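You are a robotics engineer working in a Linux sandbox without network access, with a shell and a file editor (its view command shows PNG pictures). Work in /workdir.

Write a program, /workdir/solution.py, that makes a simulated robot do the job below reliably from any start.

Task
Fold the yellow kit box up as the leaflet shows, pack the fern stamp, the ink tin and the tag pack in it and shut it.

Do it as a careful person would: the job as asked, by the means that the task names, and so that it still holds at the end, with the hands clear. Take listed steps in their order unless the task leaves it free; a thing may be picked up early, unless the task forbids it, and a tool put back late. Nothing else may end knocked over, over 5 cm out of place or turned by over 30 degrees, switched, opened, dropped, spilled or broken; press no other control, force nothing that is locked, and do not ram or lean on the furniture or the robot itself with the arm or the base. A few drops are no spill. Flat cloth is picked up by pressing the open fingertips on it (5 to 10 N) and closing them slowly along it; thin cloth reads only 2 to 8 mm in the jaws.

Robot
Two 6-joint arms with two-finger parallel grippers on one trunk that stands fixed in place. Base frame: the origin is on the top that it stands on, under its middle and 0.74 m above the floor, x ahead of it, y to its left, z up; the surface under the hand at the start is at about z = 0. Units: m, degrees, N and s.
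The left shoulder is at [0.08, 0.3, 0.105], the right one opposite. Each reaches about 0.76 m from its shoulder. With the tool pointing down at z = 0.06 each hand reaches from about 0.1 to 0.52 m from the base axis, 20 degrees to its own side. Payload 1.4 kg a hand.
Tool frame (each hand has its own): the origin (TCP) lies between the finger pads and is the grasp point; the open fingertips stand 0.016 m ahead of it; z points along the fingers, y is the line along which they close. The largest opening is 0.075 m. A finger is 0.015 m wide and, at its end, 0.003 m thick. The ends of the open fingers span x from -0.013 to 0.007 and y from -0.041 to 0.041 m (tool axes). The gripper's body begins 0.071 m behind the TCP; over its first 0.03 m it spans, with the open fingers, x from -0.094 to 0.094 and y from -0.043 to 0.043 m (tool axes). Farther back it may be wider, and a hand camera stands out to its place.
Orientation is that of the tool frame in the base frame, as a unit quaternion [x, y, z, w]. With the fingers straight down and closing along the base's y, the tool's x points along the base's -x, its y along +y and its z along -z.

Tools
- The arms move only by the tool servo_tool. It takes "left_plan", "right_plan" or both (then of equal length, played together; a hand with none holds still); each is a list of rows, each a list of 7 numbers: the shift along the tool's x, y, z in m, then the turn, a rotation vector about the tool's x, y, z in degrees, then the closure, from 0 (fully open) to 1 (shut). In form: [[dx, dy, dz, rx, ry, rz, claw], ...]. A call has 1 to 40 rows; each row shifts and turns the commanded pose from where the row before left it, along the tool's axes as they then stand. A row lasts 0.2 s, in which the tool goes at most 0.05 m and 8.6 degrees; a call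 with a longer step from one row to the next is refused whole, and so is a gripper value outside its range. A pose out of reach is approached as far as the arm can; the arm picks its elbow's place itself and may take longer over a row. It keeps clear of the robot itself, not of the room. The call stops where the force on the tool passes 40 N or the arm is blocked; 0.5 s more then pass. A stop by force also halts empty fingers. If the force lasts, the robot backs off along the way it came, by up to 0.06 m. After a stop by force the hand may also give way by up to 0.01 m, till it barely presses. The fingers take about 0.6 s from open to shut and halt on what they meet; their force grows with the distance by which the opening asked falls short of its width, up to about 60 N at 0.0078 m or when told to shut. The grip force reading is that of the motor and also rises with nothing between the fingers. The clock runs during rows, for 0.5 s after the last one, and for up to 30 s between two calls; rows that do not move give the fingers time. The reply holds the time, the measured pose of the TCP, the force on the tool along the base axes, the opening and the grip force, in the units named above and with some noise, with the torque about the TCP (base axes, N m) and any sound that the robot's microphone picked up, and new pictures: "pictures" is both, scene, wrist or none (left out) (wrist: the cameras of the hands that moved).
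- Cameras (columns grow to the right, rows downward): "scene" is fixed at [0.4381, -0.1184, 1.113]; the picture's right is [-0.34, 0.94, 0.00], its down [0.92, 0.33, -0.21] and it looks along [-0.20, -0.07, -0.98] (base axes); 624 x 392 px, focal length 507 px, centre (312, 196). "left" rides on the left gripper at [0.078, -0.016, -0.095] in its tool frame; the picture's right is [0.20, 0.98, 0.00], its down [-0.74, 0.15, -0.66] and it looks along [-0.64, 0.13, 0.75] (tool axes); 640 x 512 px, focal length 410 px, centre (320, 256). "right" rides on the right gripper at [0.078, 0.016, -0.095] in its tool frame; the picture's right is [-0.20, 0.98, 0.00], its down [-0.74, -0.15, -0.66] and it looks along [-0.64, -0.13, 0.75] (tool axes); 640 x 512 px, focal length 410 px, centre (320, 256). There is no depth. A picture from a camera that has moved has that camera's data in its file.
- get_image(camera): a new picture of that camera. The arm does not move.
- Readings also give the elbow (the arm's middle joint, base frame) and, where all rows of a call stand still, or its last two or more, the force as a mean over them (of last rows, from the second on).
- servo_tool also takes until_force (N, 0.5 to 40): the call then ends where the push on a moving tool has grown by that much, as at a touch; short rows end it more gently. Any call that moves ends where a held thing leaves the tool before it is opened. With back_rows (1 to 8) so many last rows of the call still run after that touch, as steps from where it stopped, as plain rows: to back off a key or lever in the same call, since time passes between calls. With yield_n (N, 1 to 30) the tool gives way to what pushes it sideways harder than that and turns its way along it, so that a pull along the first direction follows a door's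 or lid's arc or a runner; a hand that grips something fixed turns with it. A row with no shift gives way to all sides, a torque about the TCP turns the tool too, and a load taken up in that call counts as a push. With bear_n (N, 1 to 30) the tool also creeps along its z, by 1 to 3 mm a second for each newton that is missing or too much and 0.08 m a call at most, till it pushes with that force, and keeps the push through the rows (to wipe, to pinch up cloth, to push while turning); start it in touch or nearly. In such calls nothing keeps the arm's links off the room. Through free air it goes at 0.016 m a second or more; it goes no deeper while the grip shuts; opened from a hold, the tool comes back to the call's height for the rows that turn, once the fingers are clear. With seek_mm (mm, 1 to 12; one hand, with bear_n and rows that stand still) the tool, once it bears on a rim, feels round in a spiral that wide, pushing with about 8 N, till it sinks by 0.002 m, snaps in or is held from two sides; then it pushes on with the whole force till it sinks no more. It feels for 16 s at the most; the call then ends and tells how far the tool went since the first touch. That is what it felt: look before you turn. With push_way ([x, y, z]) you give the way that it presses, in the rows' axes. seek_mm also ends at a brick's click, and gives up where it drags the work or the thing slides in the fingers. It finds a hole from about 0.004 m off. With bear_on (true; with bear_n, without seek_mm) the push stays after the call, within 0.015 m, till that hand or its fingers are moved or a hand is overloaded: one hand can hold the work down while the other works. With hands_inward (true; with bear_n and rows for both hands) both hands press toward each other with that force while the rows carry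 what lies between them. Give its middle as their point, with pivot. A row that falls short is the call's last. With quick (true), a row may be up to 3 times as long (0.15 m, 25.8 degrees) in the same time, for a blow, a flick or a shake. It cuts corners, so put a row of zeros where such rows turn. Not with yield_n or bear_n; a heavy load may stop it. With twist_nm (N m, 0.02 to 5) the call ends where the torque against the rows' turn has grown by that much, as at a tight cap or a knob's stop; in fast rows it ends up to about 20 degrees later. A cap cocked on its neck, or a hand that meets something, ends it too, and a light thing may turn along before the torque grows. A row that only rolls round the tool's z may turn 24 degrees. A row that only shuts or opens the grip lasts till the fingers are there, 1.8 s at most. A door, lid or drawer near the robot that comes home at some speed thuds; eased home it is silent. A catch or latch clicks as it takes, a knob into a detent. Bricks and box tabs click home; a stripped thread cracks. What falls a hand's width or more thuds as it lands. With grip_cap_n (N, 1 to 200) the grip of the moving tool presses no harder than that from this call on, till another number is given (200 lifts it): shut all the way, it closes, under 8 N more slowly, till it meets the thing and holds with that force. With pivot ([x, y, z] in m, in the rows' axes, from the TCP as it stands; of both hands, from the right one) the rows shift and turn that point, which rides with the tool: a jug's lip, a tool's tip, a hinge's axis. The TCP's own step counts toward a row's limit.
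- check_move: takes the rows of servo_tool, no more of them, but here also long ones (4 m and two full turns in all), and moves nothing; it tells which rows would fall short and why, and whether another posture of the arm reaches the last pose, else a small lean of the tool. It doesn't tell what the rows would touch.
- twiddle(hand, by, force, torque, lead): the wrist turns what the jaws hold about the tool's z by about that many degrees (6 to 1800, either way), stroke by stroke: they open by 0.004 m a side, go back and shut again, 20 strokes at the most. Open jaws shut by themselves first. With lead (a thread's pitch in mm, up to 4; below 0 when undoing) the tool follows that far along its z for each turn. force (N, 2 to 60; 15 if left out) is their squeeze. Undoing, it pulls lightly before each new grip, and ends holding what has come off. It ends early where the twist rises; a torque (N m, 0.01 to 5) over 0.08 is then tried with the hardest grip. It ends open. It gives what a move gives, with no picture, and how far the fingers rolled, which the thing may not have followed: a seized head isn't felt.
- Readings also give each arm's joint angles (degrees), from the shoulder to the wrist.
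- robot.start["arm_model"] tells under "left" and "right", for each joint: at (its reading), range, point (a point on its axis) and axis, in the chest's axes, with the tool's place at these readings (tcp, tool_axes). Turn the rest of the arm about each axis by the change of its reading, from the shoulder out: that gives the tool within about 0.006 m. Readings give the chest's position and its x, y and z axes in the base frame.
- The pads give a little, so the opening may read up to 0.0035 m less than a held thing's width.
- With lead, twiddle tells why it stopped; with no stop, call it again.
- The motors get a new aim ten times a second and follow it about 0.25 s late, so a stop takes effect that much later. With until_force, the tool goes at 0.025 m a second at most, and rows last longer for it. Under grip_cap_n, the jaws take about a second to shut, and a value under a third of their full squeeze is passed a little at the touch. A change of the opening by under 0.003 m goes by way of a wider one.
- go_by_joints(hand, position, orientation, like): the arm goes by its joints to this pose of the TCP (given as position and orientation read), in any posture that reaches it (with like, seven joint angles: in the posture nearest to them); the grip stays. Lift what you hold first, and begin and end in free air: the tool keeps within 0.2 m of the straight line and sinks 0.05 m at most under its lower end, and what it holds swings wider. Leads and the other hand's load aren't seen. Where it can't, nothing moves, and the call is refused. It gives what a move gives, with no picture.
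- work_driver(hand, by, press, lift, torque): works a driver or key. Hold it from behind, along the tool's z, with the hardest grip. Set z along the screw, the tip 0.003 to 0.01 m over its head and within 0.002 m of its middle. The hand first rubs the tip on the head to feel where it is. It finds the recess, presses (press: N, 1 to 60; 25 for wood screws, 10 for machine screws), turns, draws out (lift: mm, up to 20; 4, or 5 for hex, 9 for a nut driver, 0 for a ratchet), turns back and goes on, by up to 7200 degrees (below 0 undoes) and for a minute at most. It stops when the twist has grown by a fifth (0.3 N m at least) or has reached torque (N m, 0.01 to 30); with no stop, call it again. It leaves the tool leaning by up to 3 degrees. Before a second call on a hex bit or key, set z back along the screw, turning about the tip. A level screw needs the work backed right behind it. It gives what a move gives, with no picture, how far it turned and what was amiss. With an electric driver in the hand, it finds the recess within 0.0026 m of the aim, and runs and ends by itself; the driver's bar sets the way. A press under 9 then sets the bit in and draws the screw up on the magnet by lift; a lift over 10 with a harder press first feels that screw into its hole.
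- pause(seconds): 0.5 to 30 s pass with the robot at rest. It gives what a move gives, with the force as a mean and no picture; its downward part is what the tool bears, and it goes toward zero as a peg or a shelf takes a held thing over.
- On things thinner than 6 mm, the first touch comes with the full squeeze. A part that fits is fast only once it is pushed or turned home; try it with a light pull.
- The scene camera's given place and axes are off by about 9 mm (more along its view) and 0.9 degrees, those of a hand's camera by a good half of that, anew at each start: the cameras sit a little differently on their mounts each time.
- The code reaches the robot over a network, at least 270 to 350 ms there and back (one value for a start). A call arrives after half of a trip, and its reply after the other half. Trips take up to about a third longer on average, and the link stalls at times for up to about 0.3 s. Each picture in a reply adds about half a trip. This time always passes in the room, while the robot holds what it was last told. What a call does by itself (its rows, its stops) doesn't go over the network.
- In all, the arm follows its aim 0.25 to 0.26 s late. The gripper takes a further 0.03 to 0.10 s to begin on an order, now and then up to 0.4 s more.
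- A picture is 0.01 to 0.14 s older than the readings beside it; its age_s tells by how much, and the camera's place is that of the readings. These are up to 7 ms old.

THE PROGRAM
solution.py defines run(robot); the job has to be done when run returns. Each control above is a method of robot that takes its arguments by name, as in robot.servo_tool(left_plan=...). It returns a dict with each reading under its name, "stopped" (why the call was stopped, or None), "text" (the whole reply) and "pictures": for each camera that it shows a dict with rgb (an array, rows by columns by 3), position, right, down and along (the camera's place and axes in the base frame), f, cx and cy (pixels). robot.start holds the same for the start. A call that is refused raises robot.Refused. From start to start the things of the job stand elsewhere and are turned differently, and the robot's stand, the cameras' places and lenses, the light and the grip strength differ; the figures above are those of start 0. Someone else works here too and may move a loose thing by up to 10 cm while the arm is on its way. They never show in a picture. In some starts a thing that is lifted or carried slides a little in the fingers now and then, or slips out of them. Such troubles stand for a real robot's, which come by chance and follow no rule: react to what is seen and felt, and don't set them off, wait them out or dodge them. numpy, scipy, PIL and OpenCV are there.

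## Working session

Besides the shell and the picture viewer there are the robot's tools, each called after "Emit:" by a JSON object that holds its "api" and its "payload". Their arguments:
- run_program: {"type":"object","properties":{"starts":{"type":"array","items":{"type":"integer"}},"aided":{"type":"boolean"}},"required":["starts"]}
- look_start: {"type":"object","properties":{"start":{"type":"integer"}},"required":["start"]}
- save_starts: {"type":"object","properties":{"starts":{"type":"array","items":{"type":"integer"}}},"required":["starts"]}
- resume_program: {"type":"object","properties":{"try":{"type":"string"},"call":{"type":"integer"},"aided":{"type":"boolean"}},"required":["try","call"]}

Start 0 reads:
t: 0.0
left_position: [0.3963, 0.2957, 0.1154]
left_orientation: [-0.001, 1.0, -0.004, -0.01]
left_contact_force: [0.1, 0.0, -0.5]
left_wrist_torque: [0.03, 0.02, 0.02]
left_width: 0.0752
left_grip_force: 0.1
left_joint angles: [0.5, 25.3, 0.0, 75.9, 79.9, 89.6, 0.6]
left_elbow: [0.193, 0.299, 0.344]
right_position: [0.1883, -0.6286, 0.1189]
right_orientation: [0.001, 1.0, -0.005, -0.003]
right_contact_force: [0.1, 0.1, -0.5]
right_wrist_torque: [0.02, -0.01, 0.0]
right_width: 0.0752
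right_grip_force: 0.1
right_joint angles: [-62.2, 21.6, 0.0, 80.2, 77.8, 90.5, -62.0]
right_elbow: [0.115, -0.4039, 0.3498]
chest position: [-0.0, 0.0001, 0.105]
chest axes: [[1.0, 0.0, 0.0], [0.0, 1.0, 0.0], [0.0, 0.0, 1.0]]
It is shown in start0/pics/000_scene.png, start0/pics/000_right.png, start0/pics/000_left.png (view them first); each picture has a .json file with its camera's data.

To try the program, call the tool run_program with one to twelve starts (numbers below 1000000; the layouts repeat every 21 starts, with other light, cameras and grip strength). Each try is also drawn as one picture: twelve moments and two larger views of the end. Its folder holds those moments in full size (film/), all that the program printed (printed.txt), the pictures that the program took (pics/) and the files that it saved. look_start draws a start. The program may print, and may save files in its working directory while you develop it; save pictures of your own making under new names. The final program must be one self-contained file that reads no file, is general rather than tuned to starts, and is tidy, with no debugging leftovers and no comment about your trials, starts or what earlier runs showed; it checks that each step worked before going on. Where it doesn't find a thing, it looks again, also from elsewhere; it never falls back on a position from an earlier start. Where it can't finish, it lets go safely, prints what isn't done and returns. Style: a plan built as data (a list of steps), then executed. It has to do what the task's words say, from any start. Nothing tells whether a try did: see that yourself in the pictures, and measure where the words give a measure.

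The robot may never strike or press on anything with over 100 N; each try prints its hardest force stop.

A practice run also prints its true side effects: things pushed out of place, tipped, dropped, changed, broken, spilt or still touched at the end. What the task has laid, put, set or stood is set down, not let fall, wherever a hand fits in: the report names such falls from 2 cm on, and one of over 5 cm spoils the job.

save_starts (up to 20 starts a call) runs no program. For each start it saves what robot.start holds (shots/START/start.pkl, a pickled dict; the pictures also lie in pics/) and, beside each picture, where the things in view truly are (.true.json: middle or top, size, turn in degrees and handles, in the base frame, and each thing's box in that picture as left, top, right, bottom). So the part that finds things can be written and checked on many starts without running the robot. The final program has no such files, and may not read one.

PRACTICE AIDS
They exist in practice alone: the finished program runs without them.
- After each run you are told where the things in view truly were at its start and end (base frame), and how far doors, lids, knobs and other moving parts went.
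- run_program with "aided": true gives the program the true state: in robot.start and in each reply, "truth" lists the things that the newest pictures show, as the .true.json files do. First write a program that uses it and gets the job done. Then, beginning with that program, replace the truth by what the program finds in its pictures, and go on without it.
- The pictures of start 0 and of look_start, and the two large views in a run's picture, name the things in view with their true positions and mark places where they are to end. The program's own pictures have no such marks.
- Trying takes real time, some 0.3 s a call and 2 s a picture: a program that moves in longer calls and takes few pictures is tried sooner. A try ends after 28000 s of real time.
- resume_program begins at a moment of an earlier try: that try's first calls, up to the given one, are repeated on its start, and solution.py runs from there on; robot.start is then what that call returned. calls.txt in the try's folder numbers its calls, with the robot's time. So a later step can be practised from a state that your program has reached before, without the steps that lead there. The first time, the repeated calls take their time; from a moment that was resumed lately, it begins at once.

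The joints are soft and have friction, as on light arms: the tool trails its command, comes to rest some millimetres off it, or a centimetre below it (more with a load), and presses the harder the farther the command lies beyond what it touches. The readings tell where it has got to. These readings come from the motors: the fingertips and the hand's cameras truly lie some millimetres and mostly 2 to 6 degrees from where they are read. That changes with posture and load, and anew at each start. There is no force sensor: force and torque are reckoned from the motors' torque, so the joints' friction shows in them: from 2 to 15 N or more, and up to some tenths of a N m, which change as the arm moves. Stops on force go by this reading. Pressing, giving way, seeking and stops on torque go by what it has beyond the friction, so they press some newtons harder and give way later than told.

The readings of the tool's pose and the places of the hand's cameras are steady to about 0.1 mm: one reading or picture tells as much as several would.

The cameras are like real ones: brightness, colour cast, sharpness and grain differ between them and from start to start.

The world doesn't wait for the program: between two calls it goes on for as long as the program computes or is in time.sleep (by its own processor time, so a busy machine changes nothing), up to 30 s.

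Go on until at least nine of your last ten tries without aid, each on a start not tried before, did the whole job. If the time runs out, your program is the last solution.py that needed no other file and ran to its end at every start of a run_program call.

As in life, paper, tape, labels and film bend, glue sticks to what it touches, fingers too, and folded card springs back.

```bash
cd /workdir; ls -laR . | head -50; cat start0/pics/*.json; nproc; free -g; python3 -V
```

```text
.:
total 16
drwxr-xr-x  4 agent agent 4096 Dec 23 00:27 .
drwxr-xr-x 22 root  root  4096 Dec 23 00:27 ..
drwxr-xr-x  2 agent agent 4096 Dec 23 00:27 pics
drwxr-xr-x  3 agent agent 4096 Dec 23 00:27 start0

./pics:
total 8
drwxr-xr-x 2 agent agent 4096 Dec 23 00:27 .
drwxr-xr-x 4 agent agent 4096 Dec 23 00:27 ..

./start0:
total 12
drwxr-xr-x 3 agent agent 4096 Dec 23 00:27 .
drwxr-xr-x 4 agent agent 4096 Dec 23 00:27 ..
drwxr-xr-x 2 agent agent 4096 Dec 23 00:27 pics

./start0/pics:
total 1292
drwxr-xr-x 2 agent agent   4096 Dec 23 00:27 .
drwxr-xr-x 3 agent agent   4096 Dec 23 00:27 ..
-rw-r--r-- 1 agent agent    198 Jan  1  1970 000_left.json
-rw-r--r-- 1 agent agent 396309 Jan  1  1970 000_left.png
-rw-r--r-- 1 agent agent    199 Jan  1  1970 000_right.json
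-rw-r--r-- 1 agent agent 503360 Jan  1  1970 000_right.png
-rw-r--r-- 1 agent agent    198 Jan  1  1970 000_scene.json
-rw-r--r-- 1 agent agent 399539 Jan  1  1970 000_scene.png
{"position": [0.3205, 0.2796, 0.2122], "right": [-0.2051, 0.9787, -0.0041], "down": [0.7499, 0.1599, 0.6419], "along": [0.6289, 0.1286, -0.7668], "f": 410.2, "cx": 320.0, "cy": 256.0, "age_s": 0.02}{"position": [0.1105, -0.6116, 0.2136], "right": [0.2047, 0.9788, -0.012], "down": [0.7406, -0.1469, 0.6556], "along": [0.6399, -0.1431, -0.755], "f": 410.2, "cx": 320.0, "cy": 256.0, "age_s": 0.029}{"position": [0.4381, -0.1184, 1.113], "right": [-0.3385, 0.9409, 0.0], "down": [0.9196, 0.3309, -0.2119], "along": [-0.1994, -0.0717, -0.9773], "f": 507.0, "cx": 312.0, "cy": 196.0, "age_s": 0.028}2
               total        used        free      shared  buff/cache   available
Mem:               3           0           3           0           0           3
Swap:              0           0           0
Python 3.13.15
```

View /workdir/start0/pics/000_scene.png

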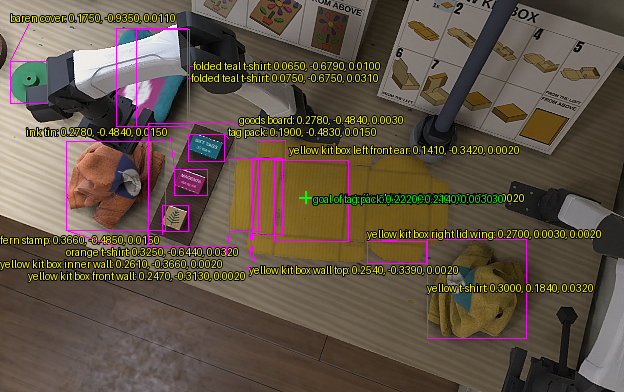

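View /workdir/start0/pics/000_right.png

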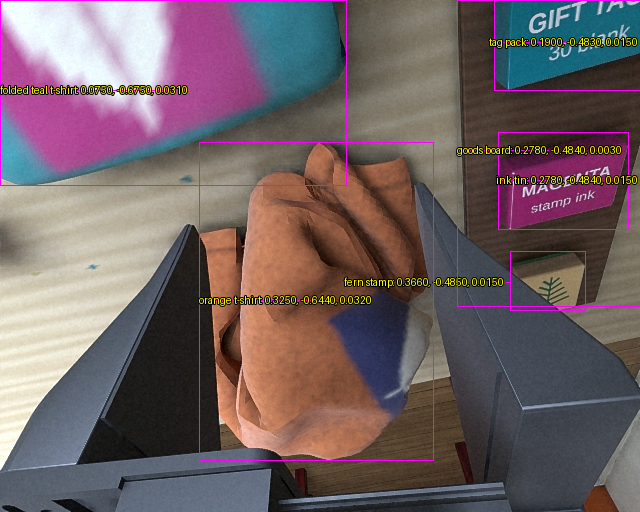

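View /workdir/start0/pics/000_left.png

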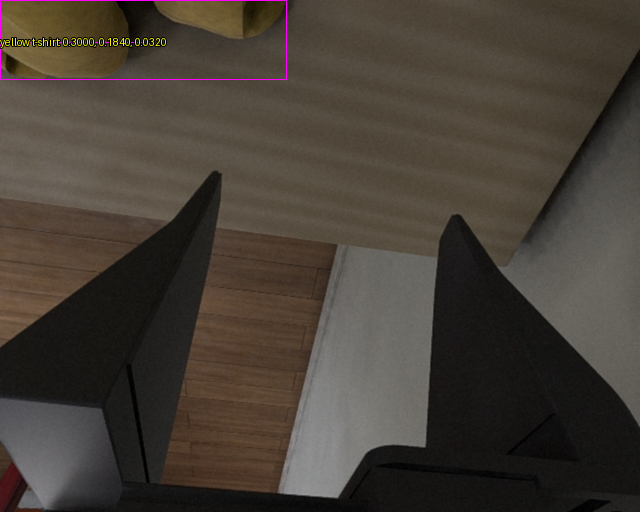

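Emit:
{"api": "save_starts", "payload": {"starts": [0,1,2,3,4,5,6,7,8,9,10,11,12,13,14,15,16,17,18,19]}}

```text
shots/0: start.pkl, pics/000_scene.true.json, pics/000_right.true.json, pics/000_left.true.json
shots/1: start.pkl, pics/000_scene.true.json, pics/000_right.true.json, pics/000_left.true.json
shots/2: start.pkl, pics/000_scene.true.json, pics/000_right.true.json, pics/000_left.true.json
shots/3: start.pkl, pics/000_scene.true.json, pics/000_right.true.json, pics/000_left.true.json
shots/4: start.pkl, pics/000_scene.true.json, pics/000_right.true.json, pics/000_left.true.json
shots/5: start.pkl, pics/000_scene.true.json, pics/000_right.true.json, pics/000_left.true.json
shots/6: start.pkl, pics/000_scene.true.json, pics/000_right.true.json, pics/000_left.true.json
shots/7: start.pkl, pics/000_scene.true.json, pics/000_right.true.json, pics/000_left.true.json
shots/8: start.pkl, pics/000_scene.true.json, pics/000_right.true.json, pics/000_left.true.json
shots/9: start.pkl, pics/000_scene.true.json, pics/000_right.true.json, pics/000_left.true.json
shots/10: start.pkl, pics/000_scene.true.json, pics/000_right.true.json, pics/000_left.true.json
shots/11: start.pkl, pics/000_scene.true.json, pics/000_right.true.json, pics/000_left.true.json
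shots/12: start.pkl, pics/000_scene.true.json, pics/000_right.true.json, pics/000_left.true.json
shots/13: start.pkl, pics/000_scene.true.json, pics/000_right.true.json, pics/000_left.true.json
shots/14: start.pkl, pics/000_scene.true.json, pics/000_right.true.json, pics/000_left.true.json
shots/15: start.pkl, pics/000_scene.true.json, pics/000_right.true.json, pics/000_left.true.json
shots/16: start.pkl, pics/000_scene.true.json, pics/000_right.true.json, pics/000_left.true.json
shots/17: start.pkl, pics/000_scene.true.json, pics/000_right.true.json, pics/000_left.true.json
shots/18: start.pkl, pics/000_scene.true.json, pics/000_right.true.json, pics/000_left.true.json
shots/19: start.pkl, pics/000_scene.true.json, pics/000_right.true.json, pics/000_left.true.json
```

```bash
cd /workdir; ls shots/0/pics; cat shots/0/pics/000_scene.true.json; python3 -c "
import pickle
d=pickle.load(open('shots/0/start.pkl','rb'))
for k,v in d.items():
    if k!='pictures': print(k,v)
for k,v in d['pictures'].items(): print(k,{a:(b if a!='rgb' else b.shape) for a,b in v.items()})
"; pip list 2>/dev/null
```

```text
000_left.json
000_left.png
000_left.true.json
000_right.json
000_right.png
000_right.true.json
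000_scene.json
000_scene.png
000_scene.true.json
{"time_s": 0.0, "things": [{"name": "yellow kit box", "centre": [0.222, -0.215, 0.002], "size": [0.173, 0.153, 0.003], "yaw": 14.0, "tilt": 0, "foot_top_z": [0.0, 0.003], "box": [274, 160, 348, 241]}, {"name": "fern stamp", "centre": [0.366, -0.485, 0.015], "size": [0.044, 0.044, 0.018], "yaw": 89.0, "tilt": 0, "foot_top_z": [0.006, 0.024], "box": [162, 205, 188, 231]}, {"name": "yellow kit box inside", "top": [0.222, -0.214, 0.003], "size": [0.146, 0.116], "yaw": 14.0}, {"name": "ink tin", "centre": [0.278, -0.484, 0.015], "size": [0.062, 0.042, 0.017], "yaw": 89.0, "tilt": 0, "foot_top_z": [0.006, 0.023], "box": [174, 169, 207, 195]}, {"name": "tag pack", "centre": [0.19, -0.483, 0.015], "size": [0.07, 0.04, 0.017], "yaw": 89.0, "tilt": 0, "foot_top_z": [0.006, 0.023], "box": [188, 134, 224, 161]}, {"name": "orange t-shirt", "centre": [0.325, -0.644, 0.032], "corners": [[0.436, -0.61, 0.004], [0.239, -0.567, 0.005], [0.258, -0.72, 0.005], [0.425, -0.719, 0.003]], "top_z": 0.112, "own_corners": [[0.293, -0.622, 0.001], [0.293, -0.642, 0.003], [0.341, -0.734, 0.001], [0.261, -0.582, 0.006]], "lies_open": 0.21, "neck": [0.436, -0.61, 0.004], "box": [66, 141, 165, 230]}, {"name": "folded teal t-shirt", "centre": [0.075, -0.675, 0.031], "size": [0.189, 0.229, 0.021], "yaw": 91.0, "tilt": 0, "foot_top_z": [0.021, 0.042], "box": [116, 28, 187, 126]}, {"name": "yellow t-shirt", "centre": [0.3, 0.184, 0.032], "corners": [[0.367, 0.26, 0.005], [0.2, 0.259, 0.003], [0.189, 0.15, 0.004], [0.386, 0.107, 0.005]], "top_z": 0.112, "own_corners": [[0.332, 0.162, 0.001], [0.332, 0.182, 0.003], [0.284, 0.274, 0.001], [0.364, 0.122, 0.006]], "lies_open": 0.21, "neck": [0.189, 0.15, 0.004], "box": [427, 239, 526, 338]}, {"name": "folded teal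 t-shirt", "centre": [0.065, -0.679, 0.01], "size": [0.189, 0.229, 0.021], "yaw": 89.0, "tilt": 0, "foot_top_z": [-0.002, 0.022], "box": [136, 29, 189, 126]}, {"name": "goods board", "centre": [0.278, -0.484, 0.003], "size": [0.1, 0.27, 0.006], "yaw": 89.0, "tilt": 0, "foot_top_z": [0.0, 0.006], "box": [148, 123, 235, 246]}, {"name": "yellow kit box inner wall", "centre": [0.261, -0.366, 0.002], "handles": [[0.265, -0.381, 0.002]], "moves": "turns", "axis": [-0.97, -0.25, 0.0], "pivot": [0.255, -0.343, 0.002], "now": 0.0, "shut_open": [90.0, 0.0], "box": [229, 159, 258, 231]}, {"name": "yellow kit box left front ear", "centre": [0.141, -0.342, 0.002], "handles": [[0.156, -0.362, 0.002]], "moves": "turns", "axis": [-0.97, -0.25, 0.0], "pivot": [0.133, -0.314, 0.002], "now": -0.0, "shut_open": [90.0, 0.0], "box": [257, 140, 285, 159]}, {"name": "yellow kit box wall top", "centre": [0.254, -0.339, 0.002], "moves": "turns", "axis": [-0.97, -0.25, 0.0], "pivot": [0.253, -0.336, 0.002], "now": -0.0, "shut_open": [90.0, 0.0], "box": [249, 159, 261, 231]}, {"name": "yellow kit box front wall", "centre": [0.247, -0.313, 0.002], "moves": "turns", "axis": [-0.97, -0.25, 0.0], "pivot": [0.241, -0.29, 0.002], "now": -0.0, "shut_open": [90.0, 0.0], "box": [252, 158, 282, 235]}, {"name": "baren cover", "centre": [0.175, -0.935, 0.011], "size": [0.108, 0.108, 0.022], "yaw": 90.0, "tilt": 0, "foot_top_z": [0.0, 0.022], "box": [10, 61, 47, 103]}, {"name": "yellow kit box right lid wing", "centre": [0.27, 0.003, 0.002], "handles": [[0.28, 0.017, 0.002]], "moves": "turns", "axis": [0.25, -0.97, 0.0], "pivot": [0.253, -0.005, 0.002], "now": 0.0, "shut_open": [90.0, 0.0], "box": [367, 241, 426, 263]}]}stopped None
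text t: 0.0
left_position: [0.3963, 0.2957, 0.1154]
left_orientation: [-0.001, 1.0, -0.004, -0.01]
left_contact_force: [0.1, 0.0, -0.5]
left_wrist_torque: [0.03, 0.02, 0.02]
left_width: 0.0752
left_grip_force: 0.1
left_joint angles: [0.5, 25.3, 0.0, 75.9, 79.9, 89.6, 0.6]
left_elbow: [0.193, 0.299, 0.344]
right_position: [0.1883, -0.6286, 0.1189]
right_orientation: [0.001, 1.0, -0.005, -0.003]
right_contact_force: [0.1, 0.1, -0.5]
right_wrist_torque: [0.02, -0.01, 0.0]
right_width: 0.0752
right_grip_force: 0.1
right_joint angles: [-62.2, 21.6, 0.0, 80.2, 77.8, 90.5, -62.0]
right_elbow: [0.115, -0.4039, 0.3498]
chest position: [-0.0, 0.0001, 0.105]
chest axes: [[1.0, 0.0, 0.0], [0.0, 1.0, 0.0], [0.0, 0.0, 1.0]]
t 0.0
left_position [0.3963, 0.2957, 0.1154]
left_orientation [-0.001, 1.0, -0.004, -0.01]
left_contact_force [0.1, 0.0, -0.5]
left_wrist_torque [0.03, 0.02, 0.02]
left_width 0.0752
left_grip_force 0.1
left_joint angles [0.5, 25.3, 0.0, 75.9, 79.9, 89.6, 0.6]
left_elbow [0.193, 0.299, 0.344]
right_position [0.1883, -0.6286, 0.1189]
right_orientation [0.001, 1.0, -0.005, -0.003]
right_contact_force [0.1, 0.1, -0.5]
right_wrist_torque [0.02, -0.01, 0.0]
right_width 0.0752
right_grip_force 0.1
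right_joint angles [-62.2, 21.6, 0.0, 80.2, 77.8, 90.5, -62.0]
right_elbow [0.115, -0.4039, 0.3498]
chest position [-0.0, 0.0001, 0.105]
chest axes [[1.0, 0.0, 0.0], [0.0, 1.0, 0.0], [0.0, 0.0, 1.0]]
arm_model {'left': {'at': [0.47, 25.31, 0.0, 75.9, 79.87, 89.62, 0.57], 'range': [[-148.0, 173.0], [-88.0, 118.0], [0.0, 0.0], [2.0, 175.0], [-88.0, 88.0], [2.0, 178.0], [-118.0, 118.0]], 'point': [[0.06, 0.3, -0.0409], [0.08, 0.2998, 0.0], [0.08, 0.2998, 0.0], [0.1929, 0.2989, 0.2387], [0.4449, 0.2968, 0.2499], [0.483, 0.2965, 0.1752], [0.4428, 0.2966, 0.1406]], 'axis': [[0.0, 0.0, -1.0], [0.0083, 1.0, 0.0], [0.0, 0.0, 0.0], [0.0083, 1.0, 0.0], [0.0083, 1.0, 0.0], [0.9998, -0.0083, -0.0189], [0.0189, 0.0065, 0.9998]], 'slides': [False, False, False, False, False, False, False], 'tcp': [0.3963, 0.2957, 0.0105], 'tool_axes': [[-0.9998, -0.0017, 0.0189], [-0.0019, 1.0, -0.0064], [-0.0189, -0.0065, -0.9998]]}, 'right': {'at': [-62.16, 21.63, 0.0, 80.2, 77.79, 90.5, -62.02], 'range': [[-148.0, 173.0], [-88.0, 118.0], [0.0, 0.0], [2.0, 175.0], [-88.0, 88.0], [2.0, 178.0], [-118.0, 118.0]], 'point': [[0.06, -0.3, -0.0409], [0.0694, -0.3177, 0.0], [0.0694, -0.3177, 0.0], [0.1148, -0.4037, 0.2454], [0.2325, -0.6267, 0.2539], [0.2512, -0.662, 0.1802], [0.2326, -0.6275, 0.1446]], 'axis': [[0.0, 0.0, 1.0], [0.8843, 0.467, 0.0], [0.0, 0.0, 0.0], [0.8843, 0.467, 0.0], [0.8843, 0.467, 0.0], [-0.467, 0.8842, -0.0067], [-0.0046, -0.01, -0.9999]], 'slides': [False, False, False, False, False, False, False], 'tcp': [0.188, -0.6287, 0.0138], 'tool_axes': [[-1.0, 0.0024, 0.0046], [0.0024, 0.9999, -0.01], [-0.0046, -0.01, -0.9999]]}}
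scene {'position': array([ 0.4381, -0.1184,  1.113 ]), 'right': array([-0.3385,  0.9409,  0.    ]), 'down': array([ 0.9196,  0.3309, -0.2119]), 'along': array([-0.1994, -0.0717, -0.9773]), 'f': 507.0, 'cx': 312.0, 'cy': 196.0, 'age_s': 0.028, 'rgb': (392, 624, 3)}
right {'position': array([ 0.1105, -0.6116,  0.2136]), 'right': array([ 0.2047,  0.9788, -0.012 ]), 'down': array([ 0.7406, -0.1469,  0.6556]), 'along': array([ 0.6399, -0.1431, -0.755 ]), 'f': 410.2, 'cx': 320.0, 'cy': 256.0, 'age_s': 0.029, 'rgb': (512, 640, 3)}
left {'position': array([0.3205, 0.2796, 0.2122]), 'right': array([-0.2051,  0.9787, -0.0041]), 'down': array([0.7499, 0.1599, 0.6419]), 'along': array([ 0.6289,  0.1286, -0.7668]), 'f': 410.2, 'cx': 320.0, 'cy': 256.0, 'age_s': 0.02, 'rgb': (512, 640, 3)}
```

Emit:
{"api": "save_starts", "payload": {"starts": [20,21,22,23,24,25,26,27,28,29,30,31,32,33,34,35,36,37,38,39]}}

```text
shots/20: start.pkl, pics/000_scene.true.json, pics/000_right.true.json, pics/000_left.true.json
shots/21: start.pkl, pics/000_scene.true.json, pics/000_right.true.json, pics/000_left.true.json
shots/22: start.pkl, pics/000_scene.true.json, pics/000_right.true.json, pics/000_left.true.json
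shots/23: start.pkl, pics/000_scene.true.json, pics/000_right.true.json, pics/000_left.true.json
shots/24: start.pkl, pics/000_scene.true.json, pics/000_right.true.json, pics/000_left.true.json
shots/25: start.pkl, pics/000_scene.true.json, pics/000_right.true.json, pics/000_left.true.json
shots/26: start.pkl, pics/000_scene.true.json, pics/000_right.true.json, pics/000_left.true.json
shots/27: start.pkl, pics/000_scene.true.json, pics/000_right.true.json, pics/000_left.true.json
shots/28: start.pkl, pics/000_scene.true.json, pics/000_right.true.json, pics/000_left.true.json
shots/29: start.pkl, pics/000_scene.true.json, pics/000_right.true.json, pics/000_left.true.json
shots/30: start.pkl, pics/000_scene.true.json, pics/000_right.true.json, pics/000_left.true.json
shots/31: start.pkl, pics/000_scene.true.json, pics/000_right.true.json, pics/000_left.true.json
shots/32: start.pkl, pics/000_scene.true.json, pics/000_right.true.json, pics/000_left.true.json
shots/33: start.pkl, pics/000_scene.true.json, pics/000_right.true.json, pics/000_left.true.json
shots/34: start.pkl, pics/000_scene.true.json, pics/000_right.true.json, pics/000_left.true.json
shots/35: start.pkl, pics/000_scene.true.json, pics/000_right.true.json, pics/000_left.true.json
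shots/36: start.pkl, pics/000_scene.true.json, pics/000_right.true.json, pics/000_left.true.json
shots/37: start.pkl, pics/000_scene.true.json, pics/000_right.true.json, pics/000_left.true.json
shots/38: start.pkl, pics/000_scene.true.json, pics/000_right.true.json, pics/000_left.true.json
shots/39: start.pkl, pics/000_scene.true.json, pics/000_right.true.json, pics/000_left.true.json
```

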